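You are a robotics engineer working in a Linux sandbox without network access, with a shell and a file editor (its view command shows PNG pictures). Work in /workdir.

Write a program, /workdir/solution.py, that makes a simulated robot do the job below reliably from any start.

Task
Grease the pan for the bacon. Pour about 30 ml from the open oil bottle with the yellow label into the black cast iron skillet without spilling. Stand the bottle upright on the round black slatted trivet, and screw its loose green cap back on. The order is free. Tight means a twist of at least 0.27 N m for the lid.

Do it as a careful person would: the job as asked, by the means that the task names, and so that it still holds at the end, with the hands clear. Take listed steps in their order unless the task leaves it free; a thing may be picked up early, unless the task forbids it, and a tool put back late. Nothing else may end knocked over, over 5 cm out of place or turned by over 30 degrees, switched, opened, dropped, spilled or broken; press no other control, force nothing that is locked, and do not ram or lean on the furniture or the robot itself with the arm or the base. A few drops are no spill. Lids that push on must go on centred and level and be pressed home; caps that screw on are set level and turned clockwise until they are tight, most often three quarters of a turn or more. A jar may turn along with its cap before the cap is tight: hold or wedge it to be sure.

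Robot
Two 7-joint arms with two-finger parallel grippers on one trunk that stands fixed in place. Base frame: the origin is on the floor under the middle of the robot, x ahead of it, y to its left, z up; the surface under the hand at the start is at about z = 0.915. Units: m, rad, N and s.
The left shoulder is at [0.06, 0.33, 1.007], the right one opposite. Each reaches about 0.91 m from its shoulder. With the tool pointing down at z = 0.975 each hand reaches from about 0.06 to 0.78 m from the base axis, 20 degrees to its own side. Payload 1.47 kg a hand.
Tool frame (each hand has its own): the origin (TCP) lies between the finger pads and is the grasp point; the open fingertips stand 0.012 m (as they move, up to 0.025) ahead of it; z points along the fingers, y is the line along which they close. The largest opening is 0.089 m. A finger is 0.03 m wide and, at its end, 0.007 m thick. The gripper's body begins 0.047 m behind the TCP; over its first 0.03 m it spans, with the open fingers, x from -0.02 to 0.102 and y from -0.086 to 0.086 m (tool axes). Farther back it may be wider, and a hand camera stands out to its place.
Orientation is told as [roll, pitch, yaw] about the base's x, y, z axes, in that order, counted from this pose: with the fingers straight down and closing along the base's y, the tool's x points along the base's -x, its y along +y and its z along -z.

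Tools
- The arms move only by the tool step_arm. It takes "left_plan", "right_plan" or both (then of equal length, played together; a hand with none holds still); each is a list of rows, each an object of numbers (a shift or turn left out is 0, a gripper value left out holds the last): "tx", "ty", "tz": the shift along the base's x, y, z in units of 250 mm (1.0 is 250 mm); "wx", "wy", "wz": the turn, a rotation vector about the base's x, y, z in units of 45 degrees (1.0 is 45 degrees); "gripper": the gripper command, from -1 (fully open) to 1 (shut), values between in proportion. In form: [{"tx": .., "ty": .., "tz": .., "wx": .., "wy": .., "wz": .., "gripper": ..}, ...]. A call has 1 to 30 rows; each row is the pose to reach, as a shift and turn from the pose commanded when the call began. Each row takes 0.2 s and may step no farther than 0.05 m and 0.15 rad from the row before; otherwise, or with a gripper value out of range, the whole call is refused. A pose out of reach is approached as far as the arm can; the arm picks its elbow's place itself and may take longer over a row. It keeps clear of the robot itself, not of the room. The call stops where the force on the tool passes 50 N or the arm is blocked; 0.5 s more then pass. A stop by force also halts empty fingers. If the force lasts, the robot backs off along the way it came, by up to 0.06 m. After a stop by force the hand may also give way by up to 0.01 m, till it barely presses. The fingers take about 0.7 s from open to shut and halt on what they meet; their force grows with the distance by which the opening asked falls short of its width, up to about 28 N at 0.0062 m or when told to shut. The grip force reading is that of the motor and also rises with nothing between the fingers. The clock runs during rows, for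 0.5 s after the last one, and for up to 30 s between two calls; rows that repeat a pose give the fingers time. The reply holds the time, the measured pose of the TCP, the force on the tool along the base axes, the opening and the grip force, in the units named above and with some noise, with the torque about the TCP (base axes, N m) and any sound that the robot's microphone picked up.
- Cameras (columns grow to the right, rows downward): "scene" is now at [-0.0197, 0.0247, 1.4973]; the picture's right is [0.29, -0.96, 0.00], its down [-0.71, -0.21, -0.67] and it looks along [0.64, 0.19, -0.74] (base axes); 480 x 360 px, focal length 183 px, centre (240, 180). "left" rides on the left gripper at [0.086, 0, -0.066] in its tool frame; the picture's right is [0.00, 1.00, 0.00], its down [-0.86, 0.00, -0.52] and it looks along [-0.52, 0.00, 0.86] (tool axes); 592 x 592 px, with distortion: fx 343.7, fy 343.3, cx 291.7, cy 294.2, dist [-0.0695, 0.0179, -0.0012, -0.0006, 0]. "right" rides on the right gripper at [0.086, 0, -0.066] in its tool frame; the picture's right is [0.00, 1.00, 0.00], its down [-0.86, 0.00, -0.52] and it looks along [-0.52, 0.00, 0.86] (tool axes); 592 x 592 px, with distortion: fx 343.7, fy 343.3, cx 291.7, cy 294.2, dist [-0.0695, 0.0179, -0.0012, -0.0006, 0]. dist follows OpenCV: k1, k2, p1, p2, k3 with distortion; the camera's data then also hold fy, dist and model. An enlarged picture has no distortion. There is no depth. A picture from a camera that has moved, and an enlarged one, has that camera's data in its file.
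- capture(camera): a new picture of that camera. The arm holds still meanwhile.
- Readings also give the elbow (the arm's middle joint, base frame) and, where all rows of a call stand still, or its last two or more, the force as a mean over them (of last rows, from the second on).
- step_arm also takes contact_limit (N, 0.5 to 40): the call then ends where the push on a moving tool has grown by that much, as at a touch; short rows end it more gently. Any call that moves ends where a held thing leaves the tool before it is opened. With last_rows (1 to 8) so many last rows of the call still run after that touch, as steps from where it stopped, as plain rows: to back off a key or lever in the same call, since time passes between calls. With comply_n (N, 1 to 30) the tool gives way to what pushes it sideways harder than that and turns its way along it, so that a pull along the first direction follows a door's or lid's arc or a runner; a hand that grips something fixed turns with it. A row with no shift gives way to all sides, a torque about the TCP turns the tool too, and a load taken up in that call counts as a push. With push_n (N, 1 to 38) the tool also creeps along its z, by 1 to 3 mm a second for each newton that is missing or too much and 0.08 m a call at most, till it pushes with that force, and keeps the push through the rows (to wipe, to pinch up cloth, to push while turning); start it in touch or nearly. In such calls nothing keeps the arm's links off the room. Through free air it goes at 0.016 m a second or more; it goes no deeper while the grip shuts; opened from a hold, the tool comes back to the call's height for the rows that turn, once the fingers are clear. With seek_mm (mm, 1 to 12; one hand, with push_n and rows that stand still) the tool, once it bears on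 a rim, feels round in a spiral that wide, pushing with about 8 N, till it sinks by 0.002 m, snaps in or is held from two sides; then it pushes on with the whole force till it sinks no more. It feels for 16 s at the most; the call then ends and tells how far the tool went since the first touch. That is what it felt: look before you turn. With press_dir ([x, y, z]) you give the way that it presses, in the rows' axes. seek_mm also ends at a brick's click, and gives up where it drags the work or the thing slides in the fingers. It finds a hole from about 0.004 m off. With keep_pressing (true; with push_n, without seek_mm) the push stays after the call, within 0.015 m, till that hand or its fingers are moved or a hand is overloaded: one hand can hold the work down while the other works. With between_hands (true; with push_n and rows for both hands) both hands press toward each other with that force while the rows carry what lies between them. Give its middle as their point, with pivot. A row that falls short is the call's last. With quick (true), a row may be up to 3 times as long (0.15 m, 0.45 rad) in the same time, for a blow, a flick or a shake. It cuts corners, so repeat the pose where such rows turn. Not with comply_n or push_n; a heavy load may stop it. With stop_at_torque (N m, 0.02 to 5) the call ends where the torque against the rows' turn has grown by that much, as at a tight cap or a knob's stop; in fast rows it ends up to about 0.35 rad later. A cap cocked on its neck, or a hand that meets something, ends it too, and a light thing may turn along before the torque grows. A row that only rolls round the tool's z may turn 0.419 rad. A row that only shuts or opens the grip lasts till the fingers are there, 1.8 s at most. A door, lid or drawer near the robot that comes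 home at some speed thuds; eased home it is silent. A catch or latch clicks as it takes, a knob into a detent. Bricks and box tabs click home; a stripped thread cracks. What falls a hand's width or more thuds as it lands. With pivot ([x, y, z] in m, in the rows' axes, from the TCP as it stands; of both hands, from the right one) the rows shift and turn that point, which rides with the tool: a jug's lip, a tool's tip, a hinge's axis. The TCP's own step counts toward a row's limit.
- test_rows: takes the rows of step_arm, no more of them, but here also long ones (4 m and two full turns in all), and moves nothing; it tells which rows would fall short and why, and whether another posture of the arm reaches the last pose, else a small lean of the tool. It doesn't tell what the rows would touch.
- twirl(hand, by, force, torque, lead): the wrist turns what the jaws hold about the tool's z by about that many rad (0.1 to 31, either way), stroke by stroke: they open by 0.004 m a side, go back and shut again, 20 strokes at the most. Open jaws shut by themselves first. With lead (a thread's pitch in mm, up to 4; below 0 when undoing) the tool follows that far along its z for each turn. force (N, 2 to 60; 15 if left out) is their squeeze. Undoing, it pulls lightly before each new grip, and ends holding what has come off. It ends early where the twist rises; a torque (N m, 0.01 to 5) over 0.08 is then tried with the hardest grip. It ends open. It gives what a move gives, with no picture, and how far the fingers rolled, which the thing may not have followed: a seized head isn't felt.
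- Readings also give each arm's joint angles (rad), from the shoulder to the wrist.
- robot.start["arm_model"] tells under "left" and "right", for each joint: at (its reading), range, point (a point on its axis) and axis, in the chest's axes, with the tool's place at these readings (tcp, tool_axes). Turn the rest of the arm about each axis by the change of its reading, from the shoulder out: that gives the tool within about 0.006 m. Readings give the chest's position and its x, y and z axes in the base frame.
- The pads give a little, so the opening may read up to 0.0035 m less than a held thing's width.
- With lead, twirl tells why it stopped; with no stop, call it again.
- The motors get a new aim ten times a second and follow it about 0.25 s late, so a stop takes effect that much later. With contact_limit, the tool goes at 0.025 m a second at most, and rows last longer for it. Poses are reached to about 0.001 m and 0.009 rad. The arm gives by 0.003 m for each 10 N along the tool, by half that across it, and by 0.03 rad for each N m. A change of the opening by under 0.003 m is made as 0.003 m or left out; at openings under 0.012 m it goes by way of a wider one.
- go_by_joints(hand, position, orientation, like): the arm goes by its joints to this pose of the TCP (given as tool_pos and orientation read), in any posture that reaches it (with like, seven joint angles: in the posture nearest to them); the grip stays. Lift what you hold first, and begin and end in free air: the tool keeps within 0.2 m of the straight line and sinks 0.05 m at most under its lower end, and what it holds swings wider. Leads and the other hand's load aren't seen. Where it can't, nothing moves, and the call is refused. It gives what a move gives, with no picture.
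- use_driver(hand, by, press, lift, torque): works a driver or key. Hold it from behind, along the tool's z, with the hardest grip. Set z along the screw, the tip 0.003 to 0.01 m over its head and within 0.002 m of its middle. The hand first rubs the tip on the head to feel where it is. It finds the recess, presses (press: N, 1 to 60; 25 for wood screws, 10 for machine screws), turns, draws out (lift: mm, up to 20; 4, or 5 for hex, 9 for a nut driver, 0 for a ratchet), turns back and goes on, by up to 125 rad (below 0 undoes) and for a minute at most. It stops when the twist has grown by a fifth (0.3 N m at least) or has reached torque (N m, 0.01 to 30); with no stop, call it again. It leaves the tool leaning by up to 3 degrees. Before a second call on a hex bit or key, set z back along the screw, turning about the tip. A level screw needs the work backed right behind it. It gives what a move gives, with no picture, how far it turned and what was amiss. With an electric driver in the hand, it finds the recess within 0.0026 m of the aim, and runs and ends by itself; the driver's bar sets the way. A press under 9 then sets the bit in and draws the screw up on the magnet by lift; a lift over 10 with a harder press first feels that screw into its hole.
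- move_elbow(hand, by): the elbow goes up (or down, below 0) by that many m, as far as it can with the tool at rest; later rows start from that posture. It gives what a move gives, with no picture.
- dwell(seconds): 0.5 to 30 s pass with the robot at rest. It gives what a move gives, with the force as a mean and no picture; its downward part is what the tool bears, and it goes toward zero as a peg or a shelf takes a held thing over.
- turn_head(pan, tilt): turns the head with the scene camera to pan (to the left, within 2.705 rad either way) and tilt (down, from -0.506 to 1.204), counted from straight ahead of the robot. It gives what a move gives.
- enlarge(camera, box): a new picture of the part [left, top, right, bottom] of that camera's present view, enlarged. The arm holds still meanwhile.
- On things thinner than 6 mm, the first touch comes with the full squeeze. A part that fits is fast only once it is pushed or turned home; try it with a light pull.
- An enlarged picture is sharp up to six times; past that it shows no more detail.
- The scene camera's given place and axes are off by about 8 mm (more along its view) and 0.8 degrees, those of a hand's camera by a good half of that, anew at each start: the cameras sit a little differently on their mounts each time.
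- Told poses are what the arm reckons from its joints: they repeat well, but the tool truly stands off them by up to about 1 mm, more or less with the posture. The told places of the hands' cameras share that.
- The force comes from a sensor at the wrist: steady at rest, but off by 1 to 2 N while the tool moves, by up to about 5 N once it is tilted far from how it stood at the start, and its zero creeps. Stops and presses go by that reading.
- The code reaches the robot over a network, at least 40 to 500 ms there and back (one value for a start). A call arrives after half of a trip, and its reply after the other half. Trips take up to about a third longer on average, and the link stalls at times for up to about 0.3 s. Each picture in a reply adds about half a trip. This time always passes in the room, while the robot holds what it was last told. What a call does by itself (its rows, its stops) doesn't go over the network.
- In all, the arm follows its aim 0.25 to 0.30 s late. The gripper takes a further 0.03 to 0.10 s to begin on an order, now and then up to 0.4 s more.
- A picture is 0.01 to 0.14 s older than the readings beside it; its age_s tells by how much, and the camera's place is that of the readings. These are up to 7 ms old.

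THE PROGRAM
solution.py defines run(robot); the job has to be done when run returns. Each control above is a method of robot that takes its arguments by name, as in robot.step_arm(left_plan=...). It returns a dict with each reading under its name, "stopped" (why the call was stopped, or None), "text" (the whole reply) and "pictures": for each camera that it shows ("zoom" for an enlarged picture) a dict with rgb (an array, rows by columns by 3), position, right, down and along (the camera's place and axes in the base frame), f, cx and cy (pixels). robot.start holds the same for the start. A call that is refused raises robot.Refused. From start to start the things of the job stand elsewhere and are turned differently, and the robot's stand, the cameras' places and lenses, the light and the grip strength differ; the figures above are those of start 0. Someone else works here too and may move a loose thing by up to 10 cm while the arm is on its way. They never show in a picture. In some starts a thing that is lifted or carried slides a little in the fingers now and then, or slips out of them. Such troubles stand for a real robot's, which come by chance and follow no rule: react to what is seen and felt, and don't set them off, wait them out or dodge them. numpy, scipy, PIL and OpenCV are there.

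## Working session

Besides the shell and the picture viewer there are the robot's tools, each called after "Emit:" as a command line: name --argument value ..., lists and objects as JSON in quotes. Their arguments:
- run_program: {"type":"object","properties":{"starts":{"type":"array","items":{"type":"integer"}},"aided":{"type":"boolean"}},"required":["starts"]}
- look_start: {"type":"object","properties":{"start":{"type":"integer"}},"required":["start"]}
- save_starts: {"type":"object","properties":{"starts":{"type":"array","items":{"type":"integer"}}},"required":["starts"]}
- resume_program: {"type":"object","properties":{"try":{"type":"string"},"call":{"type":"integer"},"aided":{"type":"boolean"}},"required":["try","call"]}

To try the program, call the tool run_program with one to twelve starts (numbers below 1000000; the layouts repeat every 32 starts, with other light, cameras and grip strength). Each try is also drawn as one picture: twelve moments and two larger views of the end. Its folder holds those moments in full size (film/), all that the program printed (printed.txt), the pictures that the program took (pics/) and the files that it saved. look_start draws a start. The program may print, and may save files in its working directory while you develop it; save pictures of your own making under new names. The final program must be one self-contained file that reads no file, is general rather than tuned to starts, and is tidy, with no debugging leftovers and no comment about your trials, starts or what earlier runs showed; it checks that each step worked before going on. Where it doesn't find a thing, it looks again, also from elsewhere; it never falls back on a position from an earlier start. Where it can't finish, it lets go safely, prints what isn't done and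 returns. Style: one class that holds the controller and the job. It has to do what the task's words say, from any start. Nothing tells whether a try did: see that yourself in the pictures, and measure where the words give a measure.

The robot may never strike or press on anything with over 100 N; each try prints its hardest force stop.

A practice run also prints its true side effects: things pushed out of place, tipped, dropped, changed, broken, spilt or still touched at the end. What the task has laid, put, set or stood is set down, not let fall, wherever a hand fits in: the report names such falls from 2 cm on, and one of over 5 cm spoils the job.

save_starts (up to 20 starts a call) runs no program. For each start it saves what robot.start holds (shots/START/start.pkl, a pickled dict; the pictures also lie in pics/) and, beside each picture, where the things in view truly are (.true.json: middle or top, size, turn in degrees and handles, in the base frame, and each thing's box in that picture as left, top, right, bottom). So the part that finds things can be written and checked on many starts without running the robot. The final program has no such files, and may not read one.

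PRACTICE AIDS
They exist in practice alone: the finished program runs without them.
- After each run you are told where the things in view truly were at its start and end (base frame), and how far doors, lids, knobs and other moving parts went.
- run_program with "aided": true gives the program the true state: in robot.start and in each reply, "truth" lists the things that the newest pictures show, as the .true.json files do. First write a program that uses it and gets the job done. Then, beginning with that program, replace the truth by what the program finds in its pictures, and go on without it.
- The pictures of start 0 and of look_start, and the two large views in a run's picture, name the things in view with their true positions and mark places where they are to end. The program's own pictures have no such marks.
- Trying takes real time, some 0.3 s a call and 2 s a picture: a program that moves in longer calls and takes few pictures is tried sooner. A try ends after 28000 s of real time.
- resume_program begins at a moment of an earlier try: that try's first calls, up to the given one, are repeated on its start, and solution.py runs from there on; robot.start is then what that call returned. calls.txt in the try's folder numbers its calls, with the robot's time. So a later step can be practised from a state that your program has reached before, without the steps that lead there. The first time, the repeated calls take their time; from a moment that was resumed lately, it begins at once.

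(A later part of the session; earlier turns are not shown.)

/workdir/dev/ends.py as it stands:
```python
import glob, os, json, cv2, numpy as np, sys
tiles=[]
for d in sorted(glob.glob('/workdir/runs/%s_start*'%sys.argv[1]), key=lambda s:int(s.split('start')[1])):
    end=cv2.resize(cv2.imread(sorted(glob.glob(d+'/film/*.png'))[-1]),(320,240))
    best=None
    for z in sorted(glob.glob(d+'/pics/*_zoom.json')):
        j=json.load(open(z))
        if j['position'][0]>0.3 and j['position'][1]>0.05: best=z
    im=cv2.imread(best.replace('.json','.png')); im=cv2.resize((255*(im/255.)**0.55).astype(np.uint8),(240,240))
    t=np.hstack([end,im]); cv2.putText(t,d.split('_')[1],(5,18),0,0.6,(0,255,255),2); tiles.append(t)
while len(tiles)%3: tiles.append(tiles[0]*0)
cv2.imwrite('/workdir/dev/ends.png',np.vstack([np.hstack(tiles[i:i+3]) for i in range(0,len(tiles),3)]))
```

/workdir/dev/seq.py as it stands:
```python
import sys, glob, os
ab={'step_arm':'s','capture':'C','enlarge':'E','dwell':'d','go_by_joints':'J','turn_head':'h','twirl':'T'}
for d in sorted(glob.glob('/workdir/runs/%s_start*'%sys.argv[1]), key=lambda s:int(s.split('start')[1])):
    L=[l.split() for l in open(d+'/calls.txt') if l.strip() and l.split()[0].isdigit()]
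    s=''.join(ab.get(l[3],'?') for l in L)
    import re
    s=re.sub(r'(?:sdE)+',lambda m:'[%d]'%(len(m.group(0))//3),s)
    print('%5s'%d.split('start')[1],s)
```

Emit:
run_program --starts '[824024,825025,826026,827027,828028,829029,830030,831031,832032,833033,834034,835035]'

```text
start 824024: the program ran to its end; ended at 369 s after 201 calls; force stops 0; side effects: none; picture: runs/063_start824024/film.png
truly, at the start (base frame, m): sunflower oil bottle middle [0.456, 0.284, 1.051], turned -98.0 degrees; cast iron skillet middle [0.798, -0.109, 0.954], turned -176.0 degrees; trivet top [0.411, -0.38, 0.933], turned -50.0 degrees; trivet middle [0.411, -0.38, 0.924], turned -50.0 degrees; pepper mill middle [0.4, 0.4, 1.005], turned -90.0 degrees; lid middle [0.36, -0.03, 0.924], turned -90.0 degrees
truly, at the end (base frame, m): sunflower oil bottle middle [0.418, -0.375, 1.069], turned -129.0 degrees; cast iron skillet middle [0.798, -0.109, 0.954], turned -176.0 degrees; lid middle [0.418, -0.375, 1.2], turned -109.0 degrees; pepper mill middle [0.4, 0.4, 1.005], turned -90.0 degrees; trivet middle [0.411, -0.38, 0.924], turned -50.0 degrees
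truly, parts that move: disposer button slides from 0 (shut) to 6 (open) mm: -0 at the start, -0 to -0 on the way, -0 at the end; soap pump slides from 0 (shut) to 14 (open) mm: -0 at the start, -0 to -0 on the way, -0 at the end; soap spout collar turns from 0 (shut) to 60 (open) degrees: 0 at the start, 0 to 0 on the way, 0 at the end
About 31 ml of oil are in the skillet.
All done.

start 825025: the program ran to its end; ended at 342 s after 181 calls; force stops 0; side effects: none; picture: runs/063_start825025/film.png
truly, at the start (base frame, m): sunflower oil bottle middle [0.449, 0.186, 1.051], turned 30.0 degrees; cast iron skillet middle [0.796, -0.078, 0.954], turned -179.0 degrees; trivet top [0.439, -0.178, 0.933], turned 178.0 degrees; lid middle [0.41, 0.02, 0.924], turned -90.0 degrees; trivet middle [0.439, -0.178, 0.924], turned 178.0 degrees
truly, at the end (base frame, m): sunflower oil bottle middle [0.437, -0.175, 1.069], turned 32.0 degrees; cast iron skillet middle [0.796, -0.078, 0.954], turned -179.0 degrees; lid middle [0.437, -0.175, 1.201], turned -85.0 degrees; pepper mill middle [0.45, 0.45, 1.005], turned -90.0 degrees; trivet middle [0.439, -0.178, 0.924], turned 178.0 degrees; soap pump middle [0.634, -0.562, 1.053], slid to -0.0 (shut 0.0, open 0.014)
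truly, parts that move: soap pump slides from 0 (shut) to 14 (open) mm: -0 at the start, -0 to -0 on the way, -0 at the end; disposer button slides from 0 (shut) to 6 (open) mm: -0 at the start, -0 to -0 on the way, -0 at the end
About 30 ml of oil are in the skillet.
All done.

start 826026: the program ran to its end; ended at 309 s after 183 calls; force stops 0; side effects: none; picture: runs/063_start826026/film.png
truly, at the start (base frame, m): sunflower oil bottle middle [0.503, 0.173, 1.051], turned -16.0 degrees; cast iron skillet middle [0.891, -0.023, 0.954], turned 12.0 degrees; trivet top [0.532, -0.341, 0.933], turned 19.0 degrees; lid middle [0.46, 0.07, 0.924], turned -90.0 degrees
truly, at the end (base frame, m): sunflower oil bottle middle [0.538, -0.338, 1.069], turned -50.0 degrees; cast iron skillet middle [0.891, -0.023, 0.954], turned 12.0 degrees; lid middle [0.538, -0.338, 1.201], turned -113.0 degrees; trivet middle [0.532, -0.341, 0.924], turned 19.0 degrees; pepper mill middle [0.5, 0.5, 1.005], turned -90.0 degrees; soap pump middle [0.684, -0.512, 1.053], slid to -0.0 (shut 0.0, open 0.014); soap spout collar middle [0.684, -0.496, 1.031], turned to 0.0 degrees (shut 0.0, open 60.0)
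truly, parts that move: soap pump slides from 0 (shut) to 14 (open) mm: -0 at the start, -0 to -0 on the way, -0 at the end; soap spout collar turns from 0 (shut) to 60 (open) degrees: 0 at the start, 0 to 0 on the way, 0 at the end; disposer button slides from 0 (shut) to 6 (open) mm: -0 at the start, -0 to -0 on the way, -0 at the end
About 29 ml of oil are in the skillet.
All done.

start 827027: the program ran to its end; ended at 330 s after 185 calls; force stops 0; side effects: none; picture: runs/063_start827027/film.png
truly, at the start (base frame, m): sunflower oil bottle middle [0.367, 0.203, 1.051], turned -109.0 degrees; cast iron skillet middle [0.781, -0.074, 0.954], turned 9.0 degrees; trivet top [0.361, -0.376, 0.933], turned 151.0 degrees; trivet middle [0.361, -0.376, 0.924], turned 151.0 degrees; lid middle [0.31, 0.02, 0.924], turned -90.0 degrees; soap pump middle [0.534, -0.562, 1.053], slid to -0.0 (shut 0.0, open 0.014); soap spout collar middle [0.534, -0.546, 1.031], turned to 0.0 degrees (shut 0.0, open 60.0); disposer button middle [0.528, -0.442, 0.933], slid to -0.0 (shut 0.0, open 0.006); pepper mill middle [0.35, 0.45, 1.005], turned -90.0 degrees
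truly, at the end (base frame, m): sunflower oil bottle middle [0.368, -0.374, 1.069], turned -122.0 degrees; cast iron skillet middle [0.781, -0.074, 0.954], turned 9.0 degrees; lid middle [0.368, -0.374, 1.201], turned -102.0 degrees; pepper mill middle [0.35, 0.45, 1.005], turned -90.0 degrees; soap pump middle [0.534, -0.562, 1.053], slid to -0.0 (shut 0.0, open 0.014); trivet middle [0.361, -0.376, 0.924], turned 150.0 degrees; soap spout collar middle [0.534, -0.546, 1.031], turned to 0.0 degrees (shut 0.0, open 60.0)
truly, parts that move: soap pump slides from 0 (shut) to 14 (open) mm: -0 at the start, -0 to -0 on the way, -0 at the end; soap spout collar turns from 0 (shut) to 60 (open) degrees: 0 at the start, 0 to 0 on the way, 0 at the end; disposer button slides from 0 (shut) to 6 (open) mm: -0 at the start, -0 to -0 on the way, -0 at the end; tap lever turns from 0 (shut) to 60 (open) degrees: -0 at the start, -0 to -0 on the way, -0 at the end
About 30 ml of oil are in the skillet.
All done.

start 828028: the program ran to its end; ended at 317 s after 192 calls; force stops 0; side effects: none; picture: runs/063_start828028/film.png
truly, at the start (base frame, m): sunflower oil bottle middle [0.254, 0.13, 1.051], turned 45.0 degrees; cast iron skillet middle [0.777, -0.034, 0.954], turned 175.0 degrees; trivet top [0.414, -0.207, 0.933], turned -97.0 degrees; lid middle [0.31, 0.02, 0.924], turned -90.0 degrees; trivet middle [0.414, -0.207, 0.924], turned -97.0 degrees; pepper mill middle [0.35, 0.45, 1.005], turned -90.0 degrees
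truly, at the end (base frame, m): sunflower oil bottle middle [0.422, -0.187, 1.069], turned -15.0 degrees; cast iron skillet middle [0.777, -0.034, 0.954], turned 175.0 degrees; lid middle [0.422, -0.187, 1.201], turned -94.0 degrees; pepper mill middle [0.35, 0.45, 1.005], turned -90.0 degrees; trivet middle [0.414, -0.207, 0.924], turned -97.0 degrees; soap pump middle [0.534, -0.562, 1.053], slid to -0.0 (shut 0.0, open 0.014); disposer button middle [0.528, -0.442, 0.933], slid to -0.0 (shut 0.0, open 0.006)
truly, parts that move: soap pump slides from 0 (shut) to 14 (open) mm: -0 at the start, -0 to -0 on the way, -0 at the end; soap spout collar turns from 0 (shut) to 60 (open) degrees: 0 at the start, 0 to 0 on the way, 0 at the end; disposer button slides from 0 (shut) to 6 (open) mm: -0 at the start, -0 to -0 on the way, -0 at the end; hob minus key slides from 0 (shut) to 2 (open) mm: -0 at the start, -0 to -0 on the way, -0 at the end; large zone key slides from 0 (shut) to 2 (open) mm: -0 at the start, -0 to -0 on the way, -0 at the end; hob plus key slides from 0 (shut) to 2 (open) mm: -0 at the start, -0 to -0 on the way, -0 at the end; small zone key slides from 0 (shut) to 2 (open) mm: -0 at the start, -0 to -0 on the way, -0 at the end
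About 31 ml of oil are in the skillet.
All done.

start 829029: the program ran to its end; ended at 312 s after 185 calls; force stops 0; side effects: none; picture: runs/063_start829029/film.png
truly, at the start (base frame, m): sunflower oil bottle middle [0.387, 0.231, 1.051], turned -89.0 degrees; cast iron skillet middle [0.756, -0.004, 0.954], turned 171.0 degrees; trivet top [0.412, -0.149, 0.933], turned -91.0 degrees; soap pump middle [0.534, -0.512, 1.053], slid to -0.0 (shut 0.0, open 0.014); soap spout collar middle [0.534, -0.496, 1.031], turned to 0.0 degrees (shut 0.0, open 60.0); trivet middle [0.412, -0.149, 0.924], turned -91.0 degrees; disposer button middle [0.528, -0.392, 0.933], slid to -0.0 (shut 0.0, open 0.006); lid middle [0.31, 0.07, 0.924], turned -90.0 degrees
truly, at the end (base frame, m): sunflower oil bottle middle [0.412, -0.145, 1.069], turned -91.0 degrees; cast iron skillet middle [0.756, -0.004, 0.954], turned 171.0 degrees; lid middle [0.412, -0.145, 1.201], turned -80.0 degrees; pepper mill middle [0.35, 0.5, 1.005], turned -90.0 degrees; soap pump middle [0.534, -0.512, 1.053], slid to -0.0 (shut 0.0, open 0.014); trivet middle [0.412, -0.149, 0.924], turned -91.0 degrees; disposer button middle [0.528, -0.392, 0.933], slid to -0.0 (shut 0.0, open 0.006)
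truly, parts that move: soap pump slides from 0 (shut) to 14 (open) mm: -0 at the start, -0 to -0 on the way, -0 at the end; soap spout collar turns from 0 (shut) to 60 (open) degrees: 0 at the start, 0 to 0 on the way, 0 at the end; disposer button slides from 0 (shut) to 6 (open) mm: -0 at the start, -0 to -0 on the way, -0 at the end; large zone key slides from 0 (shut) to 2 (open) mm: -0 at the start, -0 to -0 on the way, -0 at the end; hob minus key slides from 0 (shut) to 2 (open) mm: -0 at the start, -0 to -0 on the way, -0 at the end
About 31 ml of oil are in the skillet.
All done.

start 830030: the program ran to its end; ended at 332 s after 185 calls; force stops 0; side effects: none; picture: runs/063_start830030/film.png
truly, at the start (base frame, m): sunflower oil bottle middle [0.487, 0.303, 1.051], turned 130.0 degrees; cast iron skillet middle [0.758, -0.141, 0.954], turned 9.0 degrees; trivet top [0.384, -0.24, 0.933], turned -96.0 degrees; lid middle [0.36, -0.03, 0.924], turned -90.0 degrees; trivet middle [0.384, -0.24, 0.924], turned -96.0 degrees; pepper mill middle [0.4, 0.4, 1.005], turned -90.0 degrees
truly, at the end (base frame, m): sunflower oil bottle middle [0.385, -0.232, 1.069], turned 126.0 degrees; cast iron skillet middle [0.758, -0.141, 0.954], turned 9.0 degrees; lid middle [0.385, -0.232, 1.201], turned -84.0 degrees; pepper mill middle [0.4, 0.4, 1.005], turned -90.0 degrees; trivet middle [0.384, -0.24, 0.924], turned -96.0 degrees
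truly, parts that move: soap spout collar turns from 0 (shut) to 60 (open) degrees: 0 at the start, 0 to 0 on the way, 0 at the end; soap pump slides from 0 (shut) to 14 (open) mm: -0 at the start, -0 to -0 on the way, -0 at the end; disposer button slides from 0 (shut) to 6 (open) mm: -0 at the start, -0 to -0 on the way, -0 at the end
About 32 ml of oil are in the skillet.
All done.

start 831031: the program ran to its end; ended at 369 s after 230 calls; force stops 0; side effects: none; picture: runs/063_start831031/film.png
truly, at the start (base frame, m): sunflower oil bottle middle [0.54, 0.043, 1.051], turned 120.0 degrees; cast iron skillet middle [0.843, -0.084, 0.954], turned -171.0 degrees; trivet top [0.446, -0.243, 0.933], turned 89.0 degrees; lid middle [0.36, 0.02, 0.924], turned -90.0 degrees; trivet middle [0.446, -0.243, 0.924], turned 89.0 degrees
truly, at the end (base frame, m): sunflower oil bottle middle [0.447, -0.234, 1.069], turned 114.0 degrees; cast iron skillet middle [0.843, -0.084, 0.954], turned -171.0 degrees; lid middle [0.447, -0.234, 1.201], turned -96.0 degrees; pepper mill middle [0.4, 0.45, 1.005], turned -90.0 degrees; trivet middle [0.446, -0.243, 0.924], turned 89.0 degrees; soap pump middle [0.584, -0.562, 1.053], slid to -0.0 (shut 0.0, open 0.014); disposer button middle [0.578, -0.442, 0.933], slid to -0.0 (shut 0.0, open 0.006)
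truly, parts that move: soap pump slides from 0 (shut) to 14 (open) mm: -0 at the start, -0 to -0 on the way, -0 at the end; soap spout collar turns from 0 (shut) to 60 (open) degrees: 0 at the start, 0 to 0 on the way, 0 at the end; disposer button slides from 0 (shut) to 6 (open) mm: -0 at the start, -0 to -0 on the way, -0 at the end; large zone key slides from 0 (shut) to 2 (open) mm: -0 at the start, -0 to -0 on the way, -0 at the end; hob minus key slides from 0 (shut) to 2 (open) mm: -0 at the start, -0 to -0 on the way, -0 at the end; hob plus key slides from 0 (shut) to 2 (open) mm: -0 at the start, -0 to -0 on the way, -0 at the end; small zone key slides from 0 (shut) to 2 (open) mm: -0 at the start, -0 to -0 on the way, -0 at the end
About 30 ml of oil are in the skillet.
All done.

start 832032: the program ran to its end; ended at 344 s after 191 calls; force stops 0; side effects: none; picture: runs/063_start832032/film.png
truly, at the start (base frame, m): sunflower oil bottle middle [0.443, 0.144, 1.051], turned 51.0 degrees; cast iron skillet middle [0.772, 0.05, 0.954], turned 39.0 degrees; trivet top [0.35, -0.093, 0.933], turned 85.0 degrees; trivet middle [0.35, -0.093, 0.924], turned 85.0 degrees; lid middle [0.31, 0.07, 0.924], turned -90.0 degrees
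truly, at the end (base frame, m): sunflower oil bottle middle [0.344, -0.092, 1.069], turned 83.0 degrees; cast iron skillet middle [0.772, 0.05, 0.954], turned 39.0 degrees; lid middle [0.344, -0.092, 1.201], turned -57.0 degrees; pepper mill middle [0.35, 0.5, 1.005], turned -90.0 degrees; soap pump middle [0.534, -0.512, 1.053], slid to -0.0 (shut 0.0, open 0.014); disposer button middle [0.528, -0.392, 0.933], slid to -0.0 (shut 0.0, open 0.006); trivet middle [0.35, -0.093, 0.924], turned 85.0 degrees
truly, parts that move: soap pump slides from 0 (shut) to 14 (open) mm: -0 at the start, -0 to -0 on the way, -0 at the end; soap spout collar turns from 0 (shut) to 60 (open) degrees: 0 at the start, 0 to 0 on the way, 0 at the end; disposer button slides from 0 (shut) to 6 (open) mm: -0 at the start, -0 to -0 on the way, -0 at the end
About 29 ml of oil are in the skillet.
All done.

start 833033: the program ran to its end; ended at 311 s after 185 calls; force stops 0; side effects: none; picture: runs/063_start833033/film.png
truly, at the start (base frame, m): sunflower oil bottle middle [0.44, 0.027, 1.051], turned -122.0 degrees; cast iron skillet middle [0.759, -0.081, 0.954], turned -14.0 degrees; trivet top [0.33, -0.187, 0.933], turned -110.0 degrees; trivet middle [0.33, -0.187, 0.924], turned -110.0 degrees; lid middle [0.31, 0.02, 0.924], turned -90.0 degrees
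truly, at the end (base frame, m): sunflower oil bottle middle [0.329, -0.188, 1.069], turned -96.0 degrees; cast iron skillet middle [0.759, -0.081, 0.954], turned -14.0 degrees; lid middle [0.329, -0.188, 1.201], turned -62.0 degrees; pepper mill middle [0.35, 0.45, 1.005], turned -90.0 degrees; trivet middle [0.33, -0.187, 0.924], turned -110.0 degrees; soap pump middle [0.534, -0.562, 1.053], slid to -0.0 (shut 0.0, open 0.014); disposer button middle [0.528, -0.442, 0.933], slid to -0.0 (shut 0.0, open 0.006)
truly, parts that move: soap pump slides from 0 (shut) to 14 (open) mm: -0 at the start, -0 to -0 on the way, -0 at the end; soap spout collar turns from 0 (shut) to 60 (open) degrees: 0 at the start, 0 to 0 on the way, 0 at the end; disposer button slides from 0 (shut) to 6 (open) mm: -0 at the start, -0 to -0 on the way, -0 at the end
About 29 ml of oil are in the skillet.
All done.

start 834034: the program ran to its end; ended at 286 s after 179 calls; force stops 0; side effects: none; picture: runs/063_start834034/film.png
truly, at the start (base frame, m): sunflower oil bottle middle [0.475, 0.059, 1.051], turned -134.0 degrees; cast iron skillet middle [0.822, -0.05, 0.954], turned 39.0 degrees; trivet top [0.37, -0.232, 0.933], turned -114.0 degrees; lid middle [0.36, -0.03, 0.924], turned -90.0 degrees; trivet middle [0.37, -0.232, 0.924], turned -114.0 degrees
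truly, at the end (base frame, m): sunflower oil bottle middle [0.374, -0.234, 1.069], turned -110.0 degrees; cast iron skillet middle [0.822, -0.05, 0.954], turned 39.0 degrees; lid middle [0.374, -0.234, 1.201], turned -79.0 degrees; pepper mill middle [0.4, 0.4, 1.005], turned -90.0 degrees; trivet middle [0.37, -0.232, 0.924], turned -114.0 degrees
truly, parts that move: disposer button slides from 0 (shut) to 6 (open) mm: -0 at the start, -0 to -0 on the way, -0 at the end; soap pump slides from 0 (shut) to 14 (open) mm: -0 at the start, -0 to -0 on the way, -0 at the end
About 29 ml of oil are in the skillet.
All done.

start 835035: the program ran to its end; ended at 348 s after 183 calls; force stops 0; side effects: none; picture: runs/063_start835035/film.png
truly, at the start (base frame, m): sunflower oil bottle middle [0.45, 0.339, 1.051], turned 50.0 degrees; cast iron skillet middle [0.862, -0.012, 0.954], turned -13.0 degrees; trivet top [0.332, -0.173, 0.933], turned -128.0 degrees; lid middle [0.36, 0.07, 0.924], turned -90.0 degrees; trivet middle [0.332, -0.173, 0.924], turned -128.0 degrees
truly, at the end (base frame, m): sunflower oil bottle middle [0.331, -0.171, 1.069], turned 54.0 degrees; cast iron skillet middle [0.862, -0.012, 0.954], turned -13.0 degrees; lid middle [0.331, -0.171, 1.201], turned -64.0 degrees; pepper mill middle [0.4, 0.5, 1.005], turned -90.0 degrees; soap pump middle [0.584, -0.512, 1.053], slid to -0.0 (shut 0.0, open 0.014); trivet middle [0.332, -0.173, 0.924], turned -128.0 degrees; disposer button middle [0.578, -0.392, 0.933], slid to -0.0 (shut 0.0, open 0.006)
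truly, parts that move: soap pump slides from 0 (shut) to 14 (open) mm: -0 at the start, -0 to -0 on the way, -0 at the end; disposer button slides from 0 (shut) to 6 (open) mm: -0 at the start, -0 to -0 on the way, -0 at the end
About 31 ml of oil are in the skillet.
All done.
```

```bash
cd /workdir; python dev/ends.py 063; python dev/seq.py 063
```

```text
824024 JsJhChCEhChCEssCsCsEsEdssssshCEdshCEJsCEssEEdE[9]ssssJshCEhCCCCssCsCssssssssCsCsssshCEssdsdhCEsEsdsssdsdsdsCsCsCsCsssTsssJEsshCEssdsdhCEsEsdssssshCEshCEhCshCEhCssdsdhCEhCsssshCE
825025 JsJhChCEhChCEssCsCsssEsEdssssshCEdshCEJsCEssEEdE[9]ssssJshCEhCCCCssCsCssssssssCsCssshCEssdsdhCEsEsdssdsdsdsdsCsCsCsCsCssssTsssJEssshCEshCEhCssdsdhCEhCsssshCE
826026 JsJhChCEhChCEssCsCsEsEdssssshCEdshCEJsCEssEEdE[9]ssssJshCEhCCCCssCsCssssssCsCssshCEssdsdhCEsEsdsssdsdsdsCsCssCsCsssTsssJEsshCEshCEhCshCEhCssdsdsdsdhCEhCsssshCE
827027 JsJhChCEhChCEssCsCsEsEdssssshCEdshCEJsCEssEEdE[11]ssssJshCEhCCCCssCsCssssssCsCssshCEssdsdhCEsEsdsssdsdsdsCsCsssCsCssTsssJEsshCEshCEhCshCEhCssdsdhCEhCsssshCE
828028 JsJhChCEhChCEssCsCsEsEdssssshCEdshCEJsCEssEEsEEdE[12]ssssJshCEhCCCCssCsCssssssCsCssshCEssdsdhCEsEsdssdsdsdsdsCsCsCsCsssTsssJEssshCEshCEhCshCEhCssdsdhCEhCsssshCE
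829029 JsJhChCEhChCEssCsCsEsEdssssshCEdshCEJsCEssEEdE[11]ssssJshCEhCCCCssCsCssssssCsCssshCEssdsdhCEsEsdssssdsdsdsCsCsssCsCssTsssJEshCEshCEhCshCEhCssdsdhCEhCsssshCE
830030 JsJhChCEhChCEssCsCssEsEdssssshCEdshCEJsCEssEEdE[10]ssssJshCEhCCCCssCsCssssssCsCssshCEssdsdhCEsEsdssdsdsdsdsCsCsssCsCssTsssJEssshCEshCEhCshCEhCssdsdhCEhCsssshCE
831031 JsJhChCEhChCEssCsCsssEsEdssssshCEssdsdsdhCEsEsdssssshCEssdsdhCEsEsdssssshCEdshCEJsCEssEEdE[12]ssssJshCEhCCCCssCsCssssssCsCssshCEssdsdhCEsEsdsdsdsdsCsCsCsCssTsssJEsssshCEshCEhCshCEhCssdsdhCEhCsssshCE
832032 JsJhChCEhChCEssCsCssEsEdssssshCEdshCEJsCEssEEdE[11]ssssJshCEhCCCCssCsCssssssssCsCssshCEssdsdhCEsEsdsdsdsdsdsCsCsCsCssssTsssJEsssshCEsshCEhCshCEhCssdsdhCEhCsssshCE
833033 JsJhChCEhChCEssCsCsssEsEdssssshCEdsEJsCEssEEdE[9]ssssJshCEhCCCCssCsCsssssssCsCssshCEssdsdhCEsEsdsdsdsdsdsCsCssCsCsCssssTsssJEsssshCEshCEhCshCEhCssdsdhCEhCsssshCE
834034 JsJhChCEhChCEssCsCsEsEdssssshCEdshCEJsCEssEEdE[10]ssssJshCEhCCCCssCsCssssssCsCssshCEssdsdhCEsEsdssdsdsdsCsCssCsCsCssssTsssJEssshCEshCEhCssdsdhCEhCsssshCE
835035 JsJhChCEhChCEssCsCsEsEdssssshCEdshCEJsCEssEEdE[10]ssssJshCEhCCCCssCsCssssssCsCssshCEssdsdhCEsEsdssdsdsdsCsCssCsCssssTsssJEssshCEshCEhCshCEhCssdsdhCEhCsssshCE
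```

View /workdir/dev/ends.png

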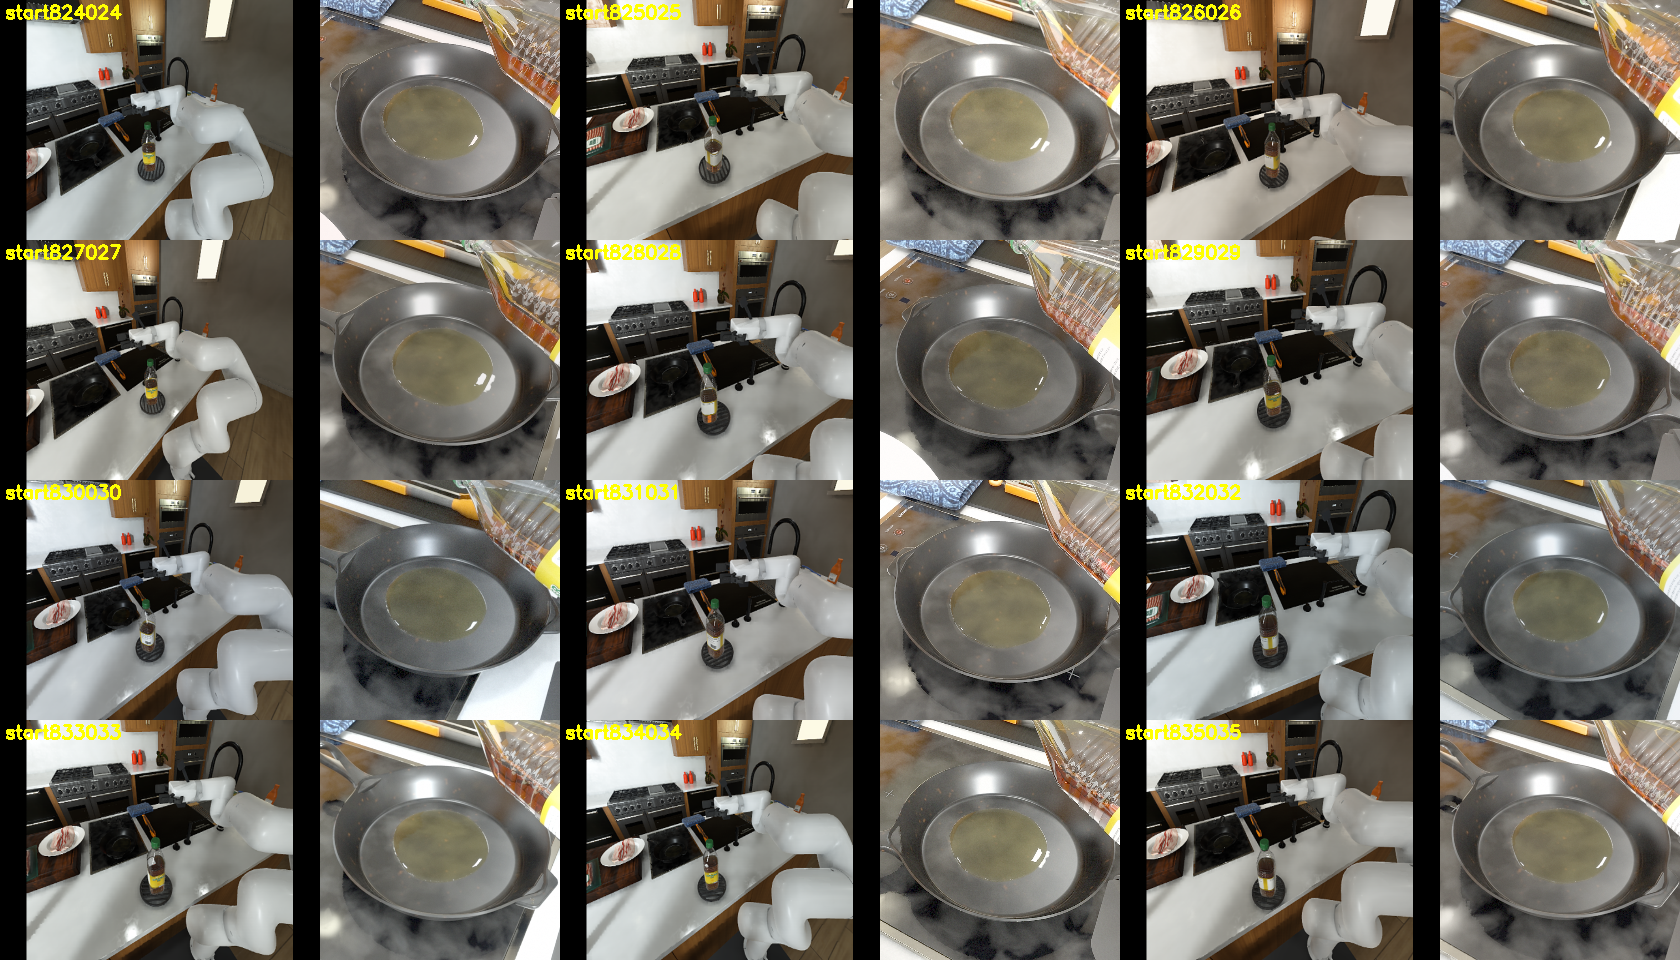

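Emit:
run_program --starts '[836036,837037,838038,839039,840040,841041,842042,843043,844044,845045,846046,847047]'

```text
start 836036: the program ran to its end; ended at 339 s after 198 calls; force stops 0; side effects: none; picture: runs/064_start836036/film.png
truly, at the start (base frame, m): sunflower oil bottle middle [0.385, 0.035, 1.051], turned -92.0 degrees; cast iron skillet middle [0.803, -0.036, 0.954], turned -176.0 degrees; trivet top [0.411, -0.178, 0.933], turned -82.0 degrees; lid middle [0.31, 0.02, 0.924], turned -90.0 degrees; trivet middle [0.411, -0.178, 0.924], turned -82.0 degrees
truly, at the end (base frame, m): sunflower oil bottle middle [0.413, -0.178, 1.069], turned -102.0 degrees; cast iron skillet middle [0.803, -0.036, 0.954], turned -176.0 degrees; lid middle [0.413, -0.178, 1.201], turned -78.0 degrees; pepper mill middle [0.35, 0.45, 1.005], turned -90.0 degrees; trivet middle [0.411, -0.178, 0.924], turned -82.0 degrees; soap pump middle [0.534, -0.562, 1.053], slid to -0.0 (shut 0.0, open 0.014); disposer button middle [0.528, -0.442, 0.933], slid to -0.0 (shut 0.0, open 0.006)
truly, parts that move: soap pump slides from 0 (shut) to 14 (open) mm: -0 at the start, -0 to -0 on the way, -0 at the end; soap spout collar turns from 0 (shut) to 60 (open) degrees: 0 at the start, 0 to 0 on the way, 0 at the end; disposer button slides from 0 (shut) to 6 (open) mm: -0 at the start, -0 to -0 on the way, -0 at the end; hob minus key slides from 0 (shut) to 2 (open) mm: -0 at the start, -0 to -0 on the way, -0 at the end; hob plus key slides from 0 (shut) to 2 (open) mm: -0 at the start, -0 to -0 on the way, -0 at the end; small zone key slides from 0 (shut) to 2 (open) mm: -0 at the start, -0 to -0 on the way, -0 at the end; hob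 power key slides from 0 (shut) to 2 (open) mm: -0 at the start, -0 to -0 on the way, -0 at the end; large zone key slides from 0 (shut) to 2 (open) mm: -0 at the start, -0 to -0 on the way, -0 at the end
About 30 ml of oil are in the skillet.
All done.

start 837037: the program ran to its end; ended at 291 s after 180 calls; force stops 0; side effects: none; picture: runs/064_start837037/film.png
truly, at the start (base frame, m): sunflower oil bottle middle [0.454, 0.118, 1.051], turned -116.0 degrees; cast iron skillet middle [0.829, 0.007, 0.954], turned 171.0 degrees; trivet top [0.372, -0.338, 0.933], turned -146.0 degrees; lid middle [0.36, 0.07, 0.924], turned -90.0 degrees
truly, at the end (base frame, m): sunflower oil bottle middle [0.371, -0.337, 1.069], turned -115.0 degrees; cast iron skillet middle [0.829, 0.007, 0.954], turned 171.0 degrees; lid middle [0.371, -0.337, 1.201], turned -95.0 degrees; pepper mill middle [0.4, 0.5, 1.005], turned -90.0 degrees; soap pump middle [0.584, -0.512, 1.053], slid to -0.0 (shut 0.0, open 0.014); trivet middle [0.372, -0.338, 0.924], turned -146.0 degrees; disposer button middle [0.578, -0.392, 0.933], slid to -0.0 (shut 0.0, open 0.006)
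truly, parts that move: soap pump slides from 0 (shut) to 14 (open) mm: -0 at the start, -0 to -0 on the way, -0 at the end; soap spout collar turns from 0 (shut) to 60 (open) degrees: 0 at the start, 0 to 0 on the way, 0 at the end; disposer button slides from 0 (shut) to 6 (open) mm: -0 at the start, -0 to -0 on the way, -0 at the end; hob minus key slides from 0 (shut) to 2 (open) mm: -0 at the start, -0 to -0 on the way, -0 at the end; large zone key slides from 0 (shut) to 2 (open) mm: -0 at the start, -0 to -0 on the way, -0 at the end; hob plus key slides from 0 (shut) to 2 (open) mm: -0 at the start, -0 to -0 on the way, -0 at the end; small zone key slides from 0 (shut) to 2 (open) mm: -0 at the start, -0 to -0 on the way, -0 at the end; tap lever turns from 0 (shut) to 60 (open) degrees: -0 at the start, -0 to -0 on the way, -0 at the end
About 30 ml of oil are in the skillet.
All done.

start 838038: the program ran to its end; ended at 318 s after 177 calls; force stops 0; side effects: none; picture: runs/064_start838038/film.png
truly, at the start (base frame, m): sunflower oil bottle middle [0.466, 0.287, 1.051], turned -145.0 degrees; cast iron skillet middle [0.899, -0.048, 0.954], turned -1.0 degrees; trivet top [0.358, -0.326, 0.933], turned -34.0 degrees; trivet middle [0.358, -0.326, 0.924], turned -34.0 degrees; lid middle [0.36, 0.02, 0.924], turned -90.0 degrees; soap pump middle [0.584, -0.562, 1.053], slid to -0.0 (shut 0.0, open 0.014); pepper mill middle [0.4, 0.45, 1.005], turned -90.0 degrees
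truly, at the end (base frame, m): sunflower oil bottle middle [0.362, -0.324, 1.069], turned -153.0 degrees; cast iron skillet middle [0.899, -0.048, 0.954], turned -1.0 degrees; lid middle [0.362, -0.324, 1.201], turned -90.0 degrees; pepper mill middle [0.4, 0.45, 1.005], turned -90.0 degrees; trivet middle [0.358, -0.326, 0.924], turned -34.0 degrees; soap pump middle [0.584, -0.562, 1.053], slid to -0.0 (shut 0.0, open 0.014); soap spout collar middle [0.584, -0.546, 1.031], turned to 0.0 degrees (shut 0.0, open 60.0); disposer button middle [0.578, -0.442, 0.933], slid to -0.0 (shut 0.0, open 0.006)
truly, parts that move: soap pump slides from 0 (shut) to 14 (open) mm: -0 at the start, -0 to -0 on the way, -0 at the end; disposer button slides from 0 (shut) to 6 (open) mm: -0 at the start, -0 to -0 on the way, -0 at the end; soap spout collar turns from 0 (shut) to 60 (open) degrees: 0 at the start, 0 to 0 on the way, 0 at the end
About 31 ml of oil are in the skillet.
All done.

start 839039: the program ran to its end; ended at 303 s after 180 calls; force stops 0; side effects: none; picture: runs/064_start839039/film.png
truly, at the start (base frame, m): sunflower oil bottle middle [0.395, 0.189, 1.051], turned 83.0 degrees; cast iron skillet middle [0.849, -0.029, 0.954], turned 4.0 degrees; trivet top [0.419, -0.121, 0.933], turned 59.0 degrees; trivet middle [0.419, -0.121, 0.924], turned 59.0 degrees; lid middle [0.36, 0.07, 0.924], turned -90.0 degrees
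truly, at the end (base frame, m): sunflower oil bottle middle [0.409, -0.117, 1.069], turned 82.0 degrees; cast iron skillet middle [0.849, -0.029, 0.954], turned 4.0 degrees; lid middle [0.409, -0.117, 1.201], turned -75.0 degrees; pepper mill middle [0.4, 0.5, 1.005], turned -90.0 degrees; soap pump middle [0.584, -0.512, 1.053], slid to -0.0 (shut 0.0, open 0.014); trivet middle [0.419, -0.121, 0.924], turned 59.0 degrees; disposer button middle [0.578, -0.392, 0.933], slid to -0.0 (shut 0.0, open 0.006)
truly, parts that move: soap pump slides from 0 (shut) to 14 (open) mm: -0 at the start, -0 to -0 on the way, -0 at the end; soap spout collar turns from 0 (shut) to 60 (open) degrees: 0 at the start, 0 to 0 on the way, 0 at the end; disposer button slides from 0 (shut) to 6 (open) mm: -0 at the start, -0 to -0 on the way, -0 at the end
About 32 ml of oil are in the skillet.
All done.

start 840040: the program ran to its end; ended at 286 s after 183 calls; force stops 0; side effects: none; picture: runs/064_start840040/film.png
truly, at the start (base frame, m): sunflower oil bottle middle [0.498, 0.277, 1.051], turned -71.0 degrees; cast iron skillet middle [0.801, -0.033, 0.954], turned -7.0 degrees; trivet top [0.426, -0.187, 0.933], turned 28.0 degrees; lid middle [0.36, 0.07, 0.924], turned -90.0 degrees; trivet middle [0.426, -0.187, 0.924], turned 28.0 degrees
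truly, at the end (base frame, m): sunflower oil bottle middle [0.425, -0.184, 1.069], turned -100.0 degrees; cast iron skillet middle [0.801, -0.033, 0.954], turned -7.0 degrees; lid middle [0.425, -0.184, 1.201], turned -98.0 degrees; pepper mill middle [0.4, 0.5, 1.005], turned -90.0 degrees; soap pump middle [0.584, -0.512, 1.053], slid to -0.0 (shut 0.0, open 0.014); trivet middle [0.426, -0.187, 0.924], turned 28.0 degrees; disposer button middle [0.578, -0.392, 0.933], slid to -0.0 (shut 0.0, open 0.006)
truly, parts that move: soap pump slides from 0 (shut) to 14 (open) mm: -0 at the start, -0 to -0 on the way, -0 at the end; soap spout collar turns from 0 (shut) to 60 (open) degrees: 0 at the start, 0 to 0 on the way, 0 at the end; disposer button slides from 0 (shut) to 6 (open) mm: -0 at the start, -0 to -0 on the way, -0 at the end
About 32 ml of oil are in the skillet.
All done.

start 841041: the program ran to its end; ended at 303 s after 186 calls; force stops 0; side effects: none; picture: runs/064_start841041/film.png
truly, at the start (base frame, m): sunflower oil bottle middle [0.45, 0.109, 1.051], turned -104.0 degrees; cast iron skillet middle [0.822, 0.05, 0.954], turned 39.0 degrees; trivet top [0.429, -0.289, 0.933], turned -47.0 degrees; lid middle [0.36, 0.07, 0.924], turned -90.0 degrees; trivet middle [0.429, -0.289, 0.924], turned -47.0 degrees
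truly, at the end (base frame, m): sunflower oil bottle middle [0.43, -0.288, 1.069], turned -109.0 degrees; cast iron skillet middle [0.822, 0.05, 0.954], turned 39.0 degrees; lid middle [0.43, -0.288, 1.201], turned -96.0 degrees; pepper mill middle [0.4, 0.5, 1.005], turned -90.0 degrees; trivet middle [0.429, -0.289, 0.924], turned -47.0 degrees; soap pump middle [0.584, -0.512, 1.053], slid to -0.0 (shut 0.0, open 0.014); soap spout collar middle [0.584, -0.496, 1.031], turned to 0.0 degrees (shut 0.0, open 60.0)
truly, parts that move: soap pump slides from 0 (shut) to 14 (open) mm: -0 at the start, -0 to -0 on the way, -0 at the end; soap spout collar turns from 0 (shut) to 60 (open) degrees: 0 at the start, 0 to 0 on the way, 0 at the end; disposer button slides from 0 (shut) to 6 (open) mm: -0 at the start, -0 to -0 on the way, -0 at the end
About 30 ml of oil are in the skillet.
All done.

start 842042: the program ran to its end; ended at 417 s after 231 calls; force stops 0; side effects: none; picture: runs/064_start842042/film.png
truly, at the start (base frame, m): sunflower oil bottle middle [0.482, 0.348, 1.051], turned 34.0 degrees; cast iron skillet middle [0.772, 0.0, 0.954], turned 39.0 degrees; trivet top [0.321, -0.307, 0.933], turned 80.0 degrees; lid middle [0.31, 0.02, 0.924], turned -90.0 degrees; pepper mill middle [0.35, 0.45, 1.005], turned -90.0 degrees
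truly, at the end (base frame, m): sunflower oil bottle middle [0.321, -0.302, 1.069], turned 50.0 degrees; cast iron skillet middle [0.772, 0.0, 0.954], turned 39.0 degrees; lid middle [0.321, -0.302, 1.201], turned -69.0 degrees; pepper mill middle [0.35, 0.45, 1.005], turned -90.0 degrees; trivet middle [0.321, -0.307, 0.924], turned 80.0 degrees; soap pump middle [0.534, -0.562, 1.053], slid to -0.0 (shut 0.0, open 0.014); soap spout collar middle [0.534, -0.546, 1.031], turned to 0.0 degrees (shut 0.0, open 60.0); disposer button middle [0.528, -0.442, 0.933], slid to -0.0 (shut 0.0, open 0.006)
truly, parts that move: soap pump slides from 0 (shut) to 14 (open) mm: -0 at the start, -0 to -0 on the way, -0 at the end; disposer button slides from 0 (shut) to 6 (open) mm: -0 at the start, -0 to -0 on the way, -0 at the end; soap spout collar turns from 0 (shut) to 60 (open) degrees: 0 at the start, 0 to 0 on the way, 0 at the end
About 31 ml of oil are in the skillet.
All done.

start 843043: the program ran to its end; ended at 323 s after 183 calls; force stops 0; side effects: none; picture: runs/064_start843043/film.png
truly, at the start (base frame, m): sunflower oil bottle middle [0.503, -0.021, 1.051], turned 144.0 degrees; cast iron skillet middle [0.859, -0.027, 0.954], turned -10.0 degrees; trivet top [0.47, -0.261, 0.933], turned 134.0 degrees; lid middle [0.36, 0.07, 0.924], turned -90.0 degrees; trivet middle [0.47, -0.261, 0.924], turned 134.0 degrees
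truly, at the end (base frame, m): sunflower oil bottle middle [0.472, -0.258, 1.069], turned 150.0 degrees; cast iron skillet middle [0.859, -0.027, 0.954], turned -10.0 degrees; lid middle [0.472, -0.258, 1.201], turned -98.0 degrees; pepper mill middle [0.4, 0.5, 1.005], turned -90.0 degrees; trivet middle [0.47, -0.261, 0.924], turned 134.0 degrees; soap pump middle [0.584, -0.512, 1.053], slid to -0.0 (shut 0.0, open 0.014); disposer button middle [0.578, -0.392, 0.933], slid to -0.0 (shut 0.0, open 0.006)
truly, parts that move: soap pump slides from 0 (shut) to 14 (open) mm: -0 at the start, -0 to -0 on the way, -0 at the end; soap spout collar turns from 0 (shut) to 60 (open) degrees: 0 at the start, 0 to 0 on the way, 0 at the end; disposer button slides from 0 (shut) to 6 (open) mm: -0 at the start, -0 to -0 on the way, -0 at the end
About 32 ml of oil are in the skillet.
All done.

start 844044: the program ran to its end; ended at 312 s after 195 calls; force stops 0; side effects: none; picture: runs/064_start844044/film.png
truly, at the start (base frame, m): sunflower oil bottle middle [0.444, 0.152, 1.051], turned -119.0 degrees; cast iron skillet middle [0.765, -0.053, 0.954], turned 175.0 degrees; trivet top [0.418, -0.184, 0.933], turned -116.0 degrees; lid middle [0.31, 0.02, 0.924], turned -90.0 degrees; trivet middle [0.418, -0.184, 0.924], turned -116.0 degrees; pepper mill middle [0.35, 0.45, 1.005], turned -90.0 degrees
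truly, at the end (base frame, m): sunflower oil bottle middle [0.415, -0.175, 1.069], turned -102.0 degrees; cast iron skillet middle [0.765, -0.053, 0.954], turned 175.0 degrees; lid middle [0.415, -0.175, 1.201], turned -84.0 degrees; pepper mill middle [0.35, 0.45, 1.005], turned -90.0 degrees; trivet middle [0.418, -0.184, 0.924], turned -116.0 degrees; soap pump middle [0.534, -0.562, 1.053], slid to -0.0 (shut 0.0, open 0.014); disposer button middle [0.528, -0.442, 0.933], slid to -0.0 (shut 0.0, open 0.006)
truly, parts that move: soap pump slides from 0 (shut) to 14 (open) mm: -0 at the start, -0 to -0 on the way, -0 at the end; soap spout collar turns from 0 (shut) to 60 (open) degrees: 0 at the start, 0 to 0 on the way, 0 at the end; disposer button slides from 0 (shut) to 6 (open) mm: -0 at the start, -0 to -0 on the way, -0 at the end; large zone key slides from 0 (shut) to 2 (open) mm: -0 at the start, -0 to -0 on the way, -0 at the end; hob minus key slides from 0 (shut) to 2 (open) mm: -0 at the start, -0 to -0 on the way, -0 at the end; hob plus key slides from 0 (shut) to 2 (open) mm: -0 at the start, -0 to -0 on the way, -0 at the end
About 30 ml of oil are in the skillet.
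All done.

start 845045: the program ran to its end; ended at 325 s after 182 calls; force stops 0; side effects: none; picture: runs/064_start845045/film.png
truly, at the start (base frame, m): sunflower oil bottle middle [0.471, 0.313, 1.051], turned -30.0 degrees; cast iron skillet middle [0.832, -0.048, 0.954], turned -171.0 degrees; trivet top [0.359, -0.22, 0.933], turned -153.0 degrees; trivet middle [0.359, -0.22, 0.924], turned -153.0 degrees; soap pump middle [0.584, -0.562, 1.053], slid to -0.0 (shut 0.0, open 0.014); disposer button middle [0.578, -0.442, 0.933], slid to -0.0 (shut 0.0, open 0.006); lid middle [0.36, 0.02, 0.924], turned -90.0 degrees
truly, at the end (base frame, m): sunflower oil bottle middle [0.357, -0.218, 1.069], turned -40.0 degrees; cast iron skillet middle [0.832, -0.048, 0.954], turned -171.0 degrees; lid middle [0.357, -0.218, 1.201], turned -80.0 degrees; pepper mill middle [0.4, 0.45, 1.005], turned -90.0 degrees; trivet middle [0.359, -0.22, 0.924], turned -153.0 degrees; soap pump middle [0.584, -0.562, 1.053], slid to -0.0 (shut 0.0, open 0.014); disposer button middle [0.578, -0.442, 0.933], slid to -0.0 (shut 0.0, open 0.006)
truly, parts that move: soap pump slides from 0 (shut) to 14 (open) mm: -0 at the start, -0 to -0 on the way, -0 at the end; disposer button slides from 0 (shut) to 6 (open) mm: -0 at the start, -0 to -0 on the way, -0 at the end; hob minus key slides from 0 (shut) to 2 (open) mm: -0 at the start, -0 to -0 on the way, -0 at the end; hob plus key slides from 0 (shut) to 2 (open) mm: -0 at the start, -0 to -0 on the way, -0 at the end; hob power key slides from 0 (shut) to 2 (open) mm: -0 at the start, -0 to -0 on the way, -0 at the end; large zone key slides from 0 (shut) to 2 (open) mm: -0 at the start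, -0 to -0 on the way, -0 at the end; small zone key slides from 0 (shut) to 2 (open) mm: -0 at the start, -0 to -0 on the way, -0 at the end; soap spout collar turns from 0 (shut) to 60 (open) degrees: 0 at the start, 0 to 0 on the way, 0 at the end
About 30 ml of oil are in the skillet.
All done.

start 846046: the program ran to its end; ended at 404 s after 233 calls; force stops 0; side effects: none; picture: runs/064_start846046/film.png
truly, at the start (base frame, m): sunflower oil bottle middle [0.427, 0.16, 1.051], turned 177.0 degrees; cast iron skillet middle [0.955, -0.213, 0.954], turned -6.0 degrees; trivet top [0.54, -0.236, 0.933], turned -162.0 degrees; lid middle [0.51, -0.08, 0.924], turned -90.0 degrees
truly, at the end (base frame, m): sunflower oil bottle middle [0.528, -0.235, 1.069], turned 150.0 degrees; cast iron skillet middle [0.955, -0.213, 0.954], turned -6.0 degrees; lid middle [0.528, -0.235, 1.201], turned -107.0 degrees; trivet middle [0.54, -0.236, 0.924], turned -162.0 degrees; pepper mill middle [0.55, 0.35, 1.005], turned -90.0 degrees
truly, parts that move: disposer button slides from 0 (shut) to 6 (open) mm: -0 at the start, -0 to -0 on the way, -0 at the end; soap spout collar turns from 0 (shut) to 60 (open) degrees: 0 at the start, 0 to 0 on the way, 0 at the end; soap pump slides from 0 (shut) to 14 (open) mm: -0 at the start, -0 to -0 on the way, -0 at the end
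Trouble: the left hand did not get to [0.85 0.07 1.24]: out of reach
Trouble: the left hand did not get to [0.85 0.07 1.24]: out of reach
About 30 ml of oil are in the skillet.
All done.

start 847047: the program ran to its end; ended at 367 s after 224 calls; force stops 0; side effects: none; picture: runs/064_start847047/film.png
truly, at the start (base frame, m): sunflower oil bottle middle [0.475, 0.147, 1.051], turned 15.0 degrees; cast iron skillet middle [0.858, -0.124, 0.954], turned -1.0 degrees; trivet top [0.398, -0.422, 0.933], turned -141.0 degrees; lid middle [0.36, -0.03, 0.924], turned -90.0 degrees
truly, at the end (base frame, m): sunflower oil bottle middle [0.405, -0.427, 1.069], turned -40.0 degrees; cast iron skillet middle [0.858, -0.124, 0.954], turned -1.0 degrees; trivet top [0.398, -0.422, 0.933], turned -141.0 degrees; lid middle [0.405, -0.427, 1.201], turned -116.0 degrees; pepper mill middle [0.4, 0.4, 1.005], turned -90.0 degrees; trivet middle [0.398, -0.422, 0.924], turned -141.0 degrees
truly, parts that move: disposer button slides from 0 (shut) to 6 (open) mm: -0 at the start, -0 to -0 on the way, -0 at the end; soap pump slides from 0 (shut) to 14 (open) mm: -0 at the start, -0 to -0 on the way, -0 at the end; soap spout collar turns from 0 (shut) to 60 (open) degrees: 0 at the start, 0 to 0 on the way, 0 at the end
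About 29 ml of oil are in the skillet.
All done.
```

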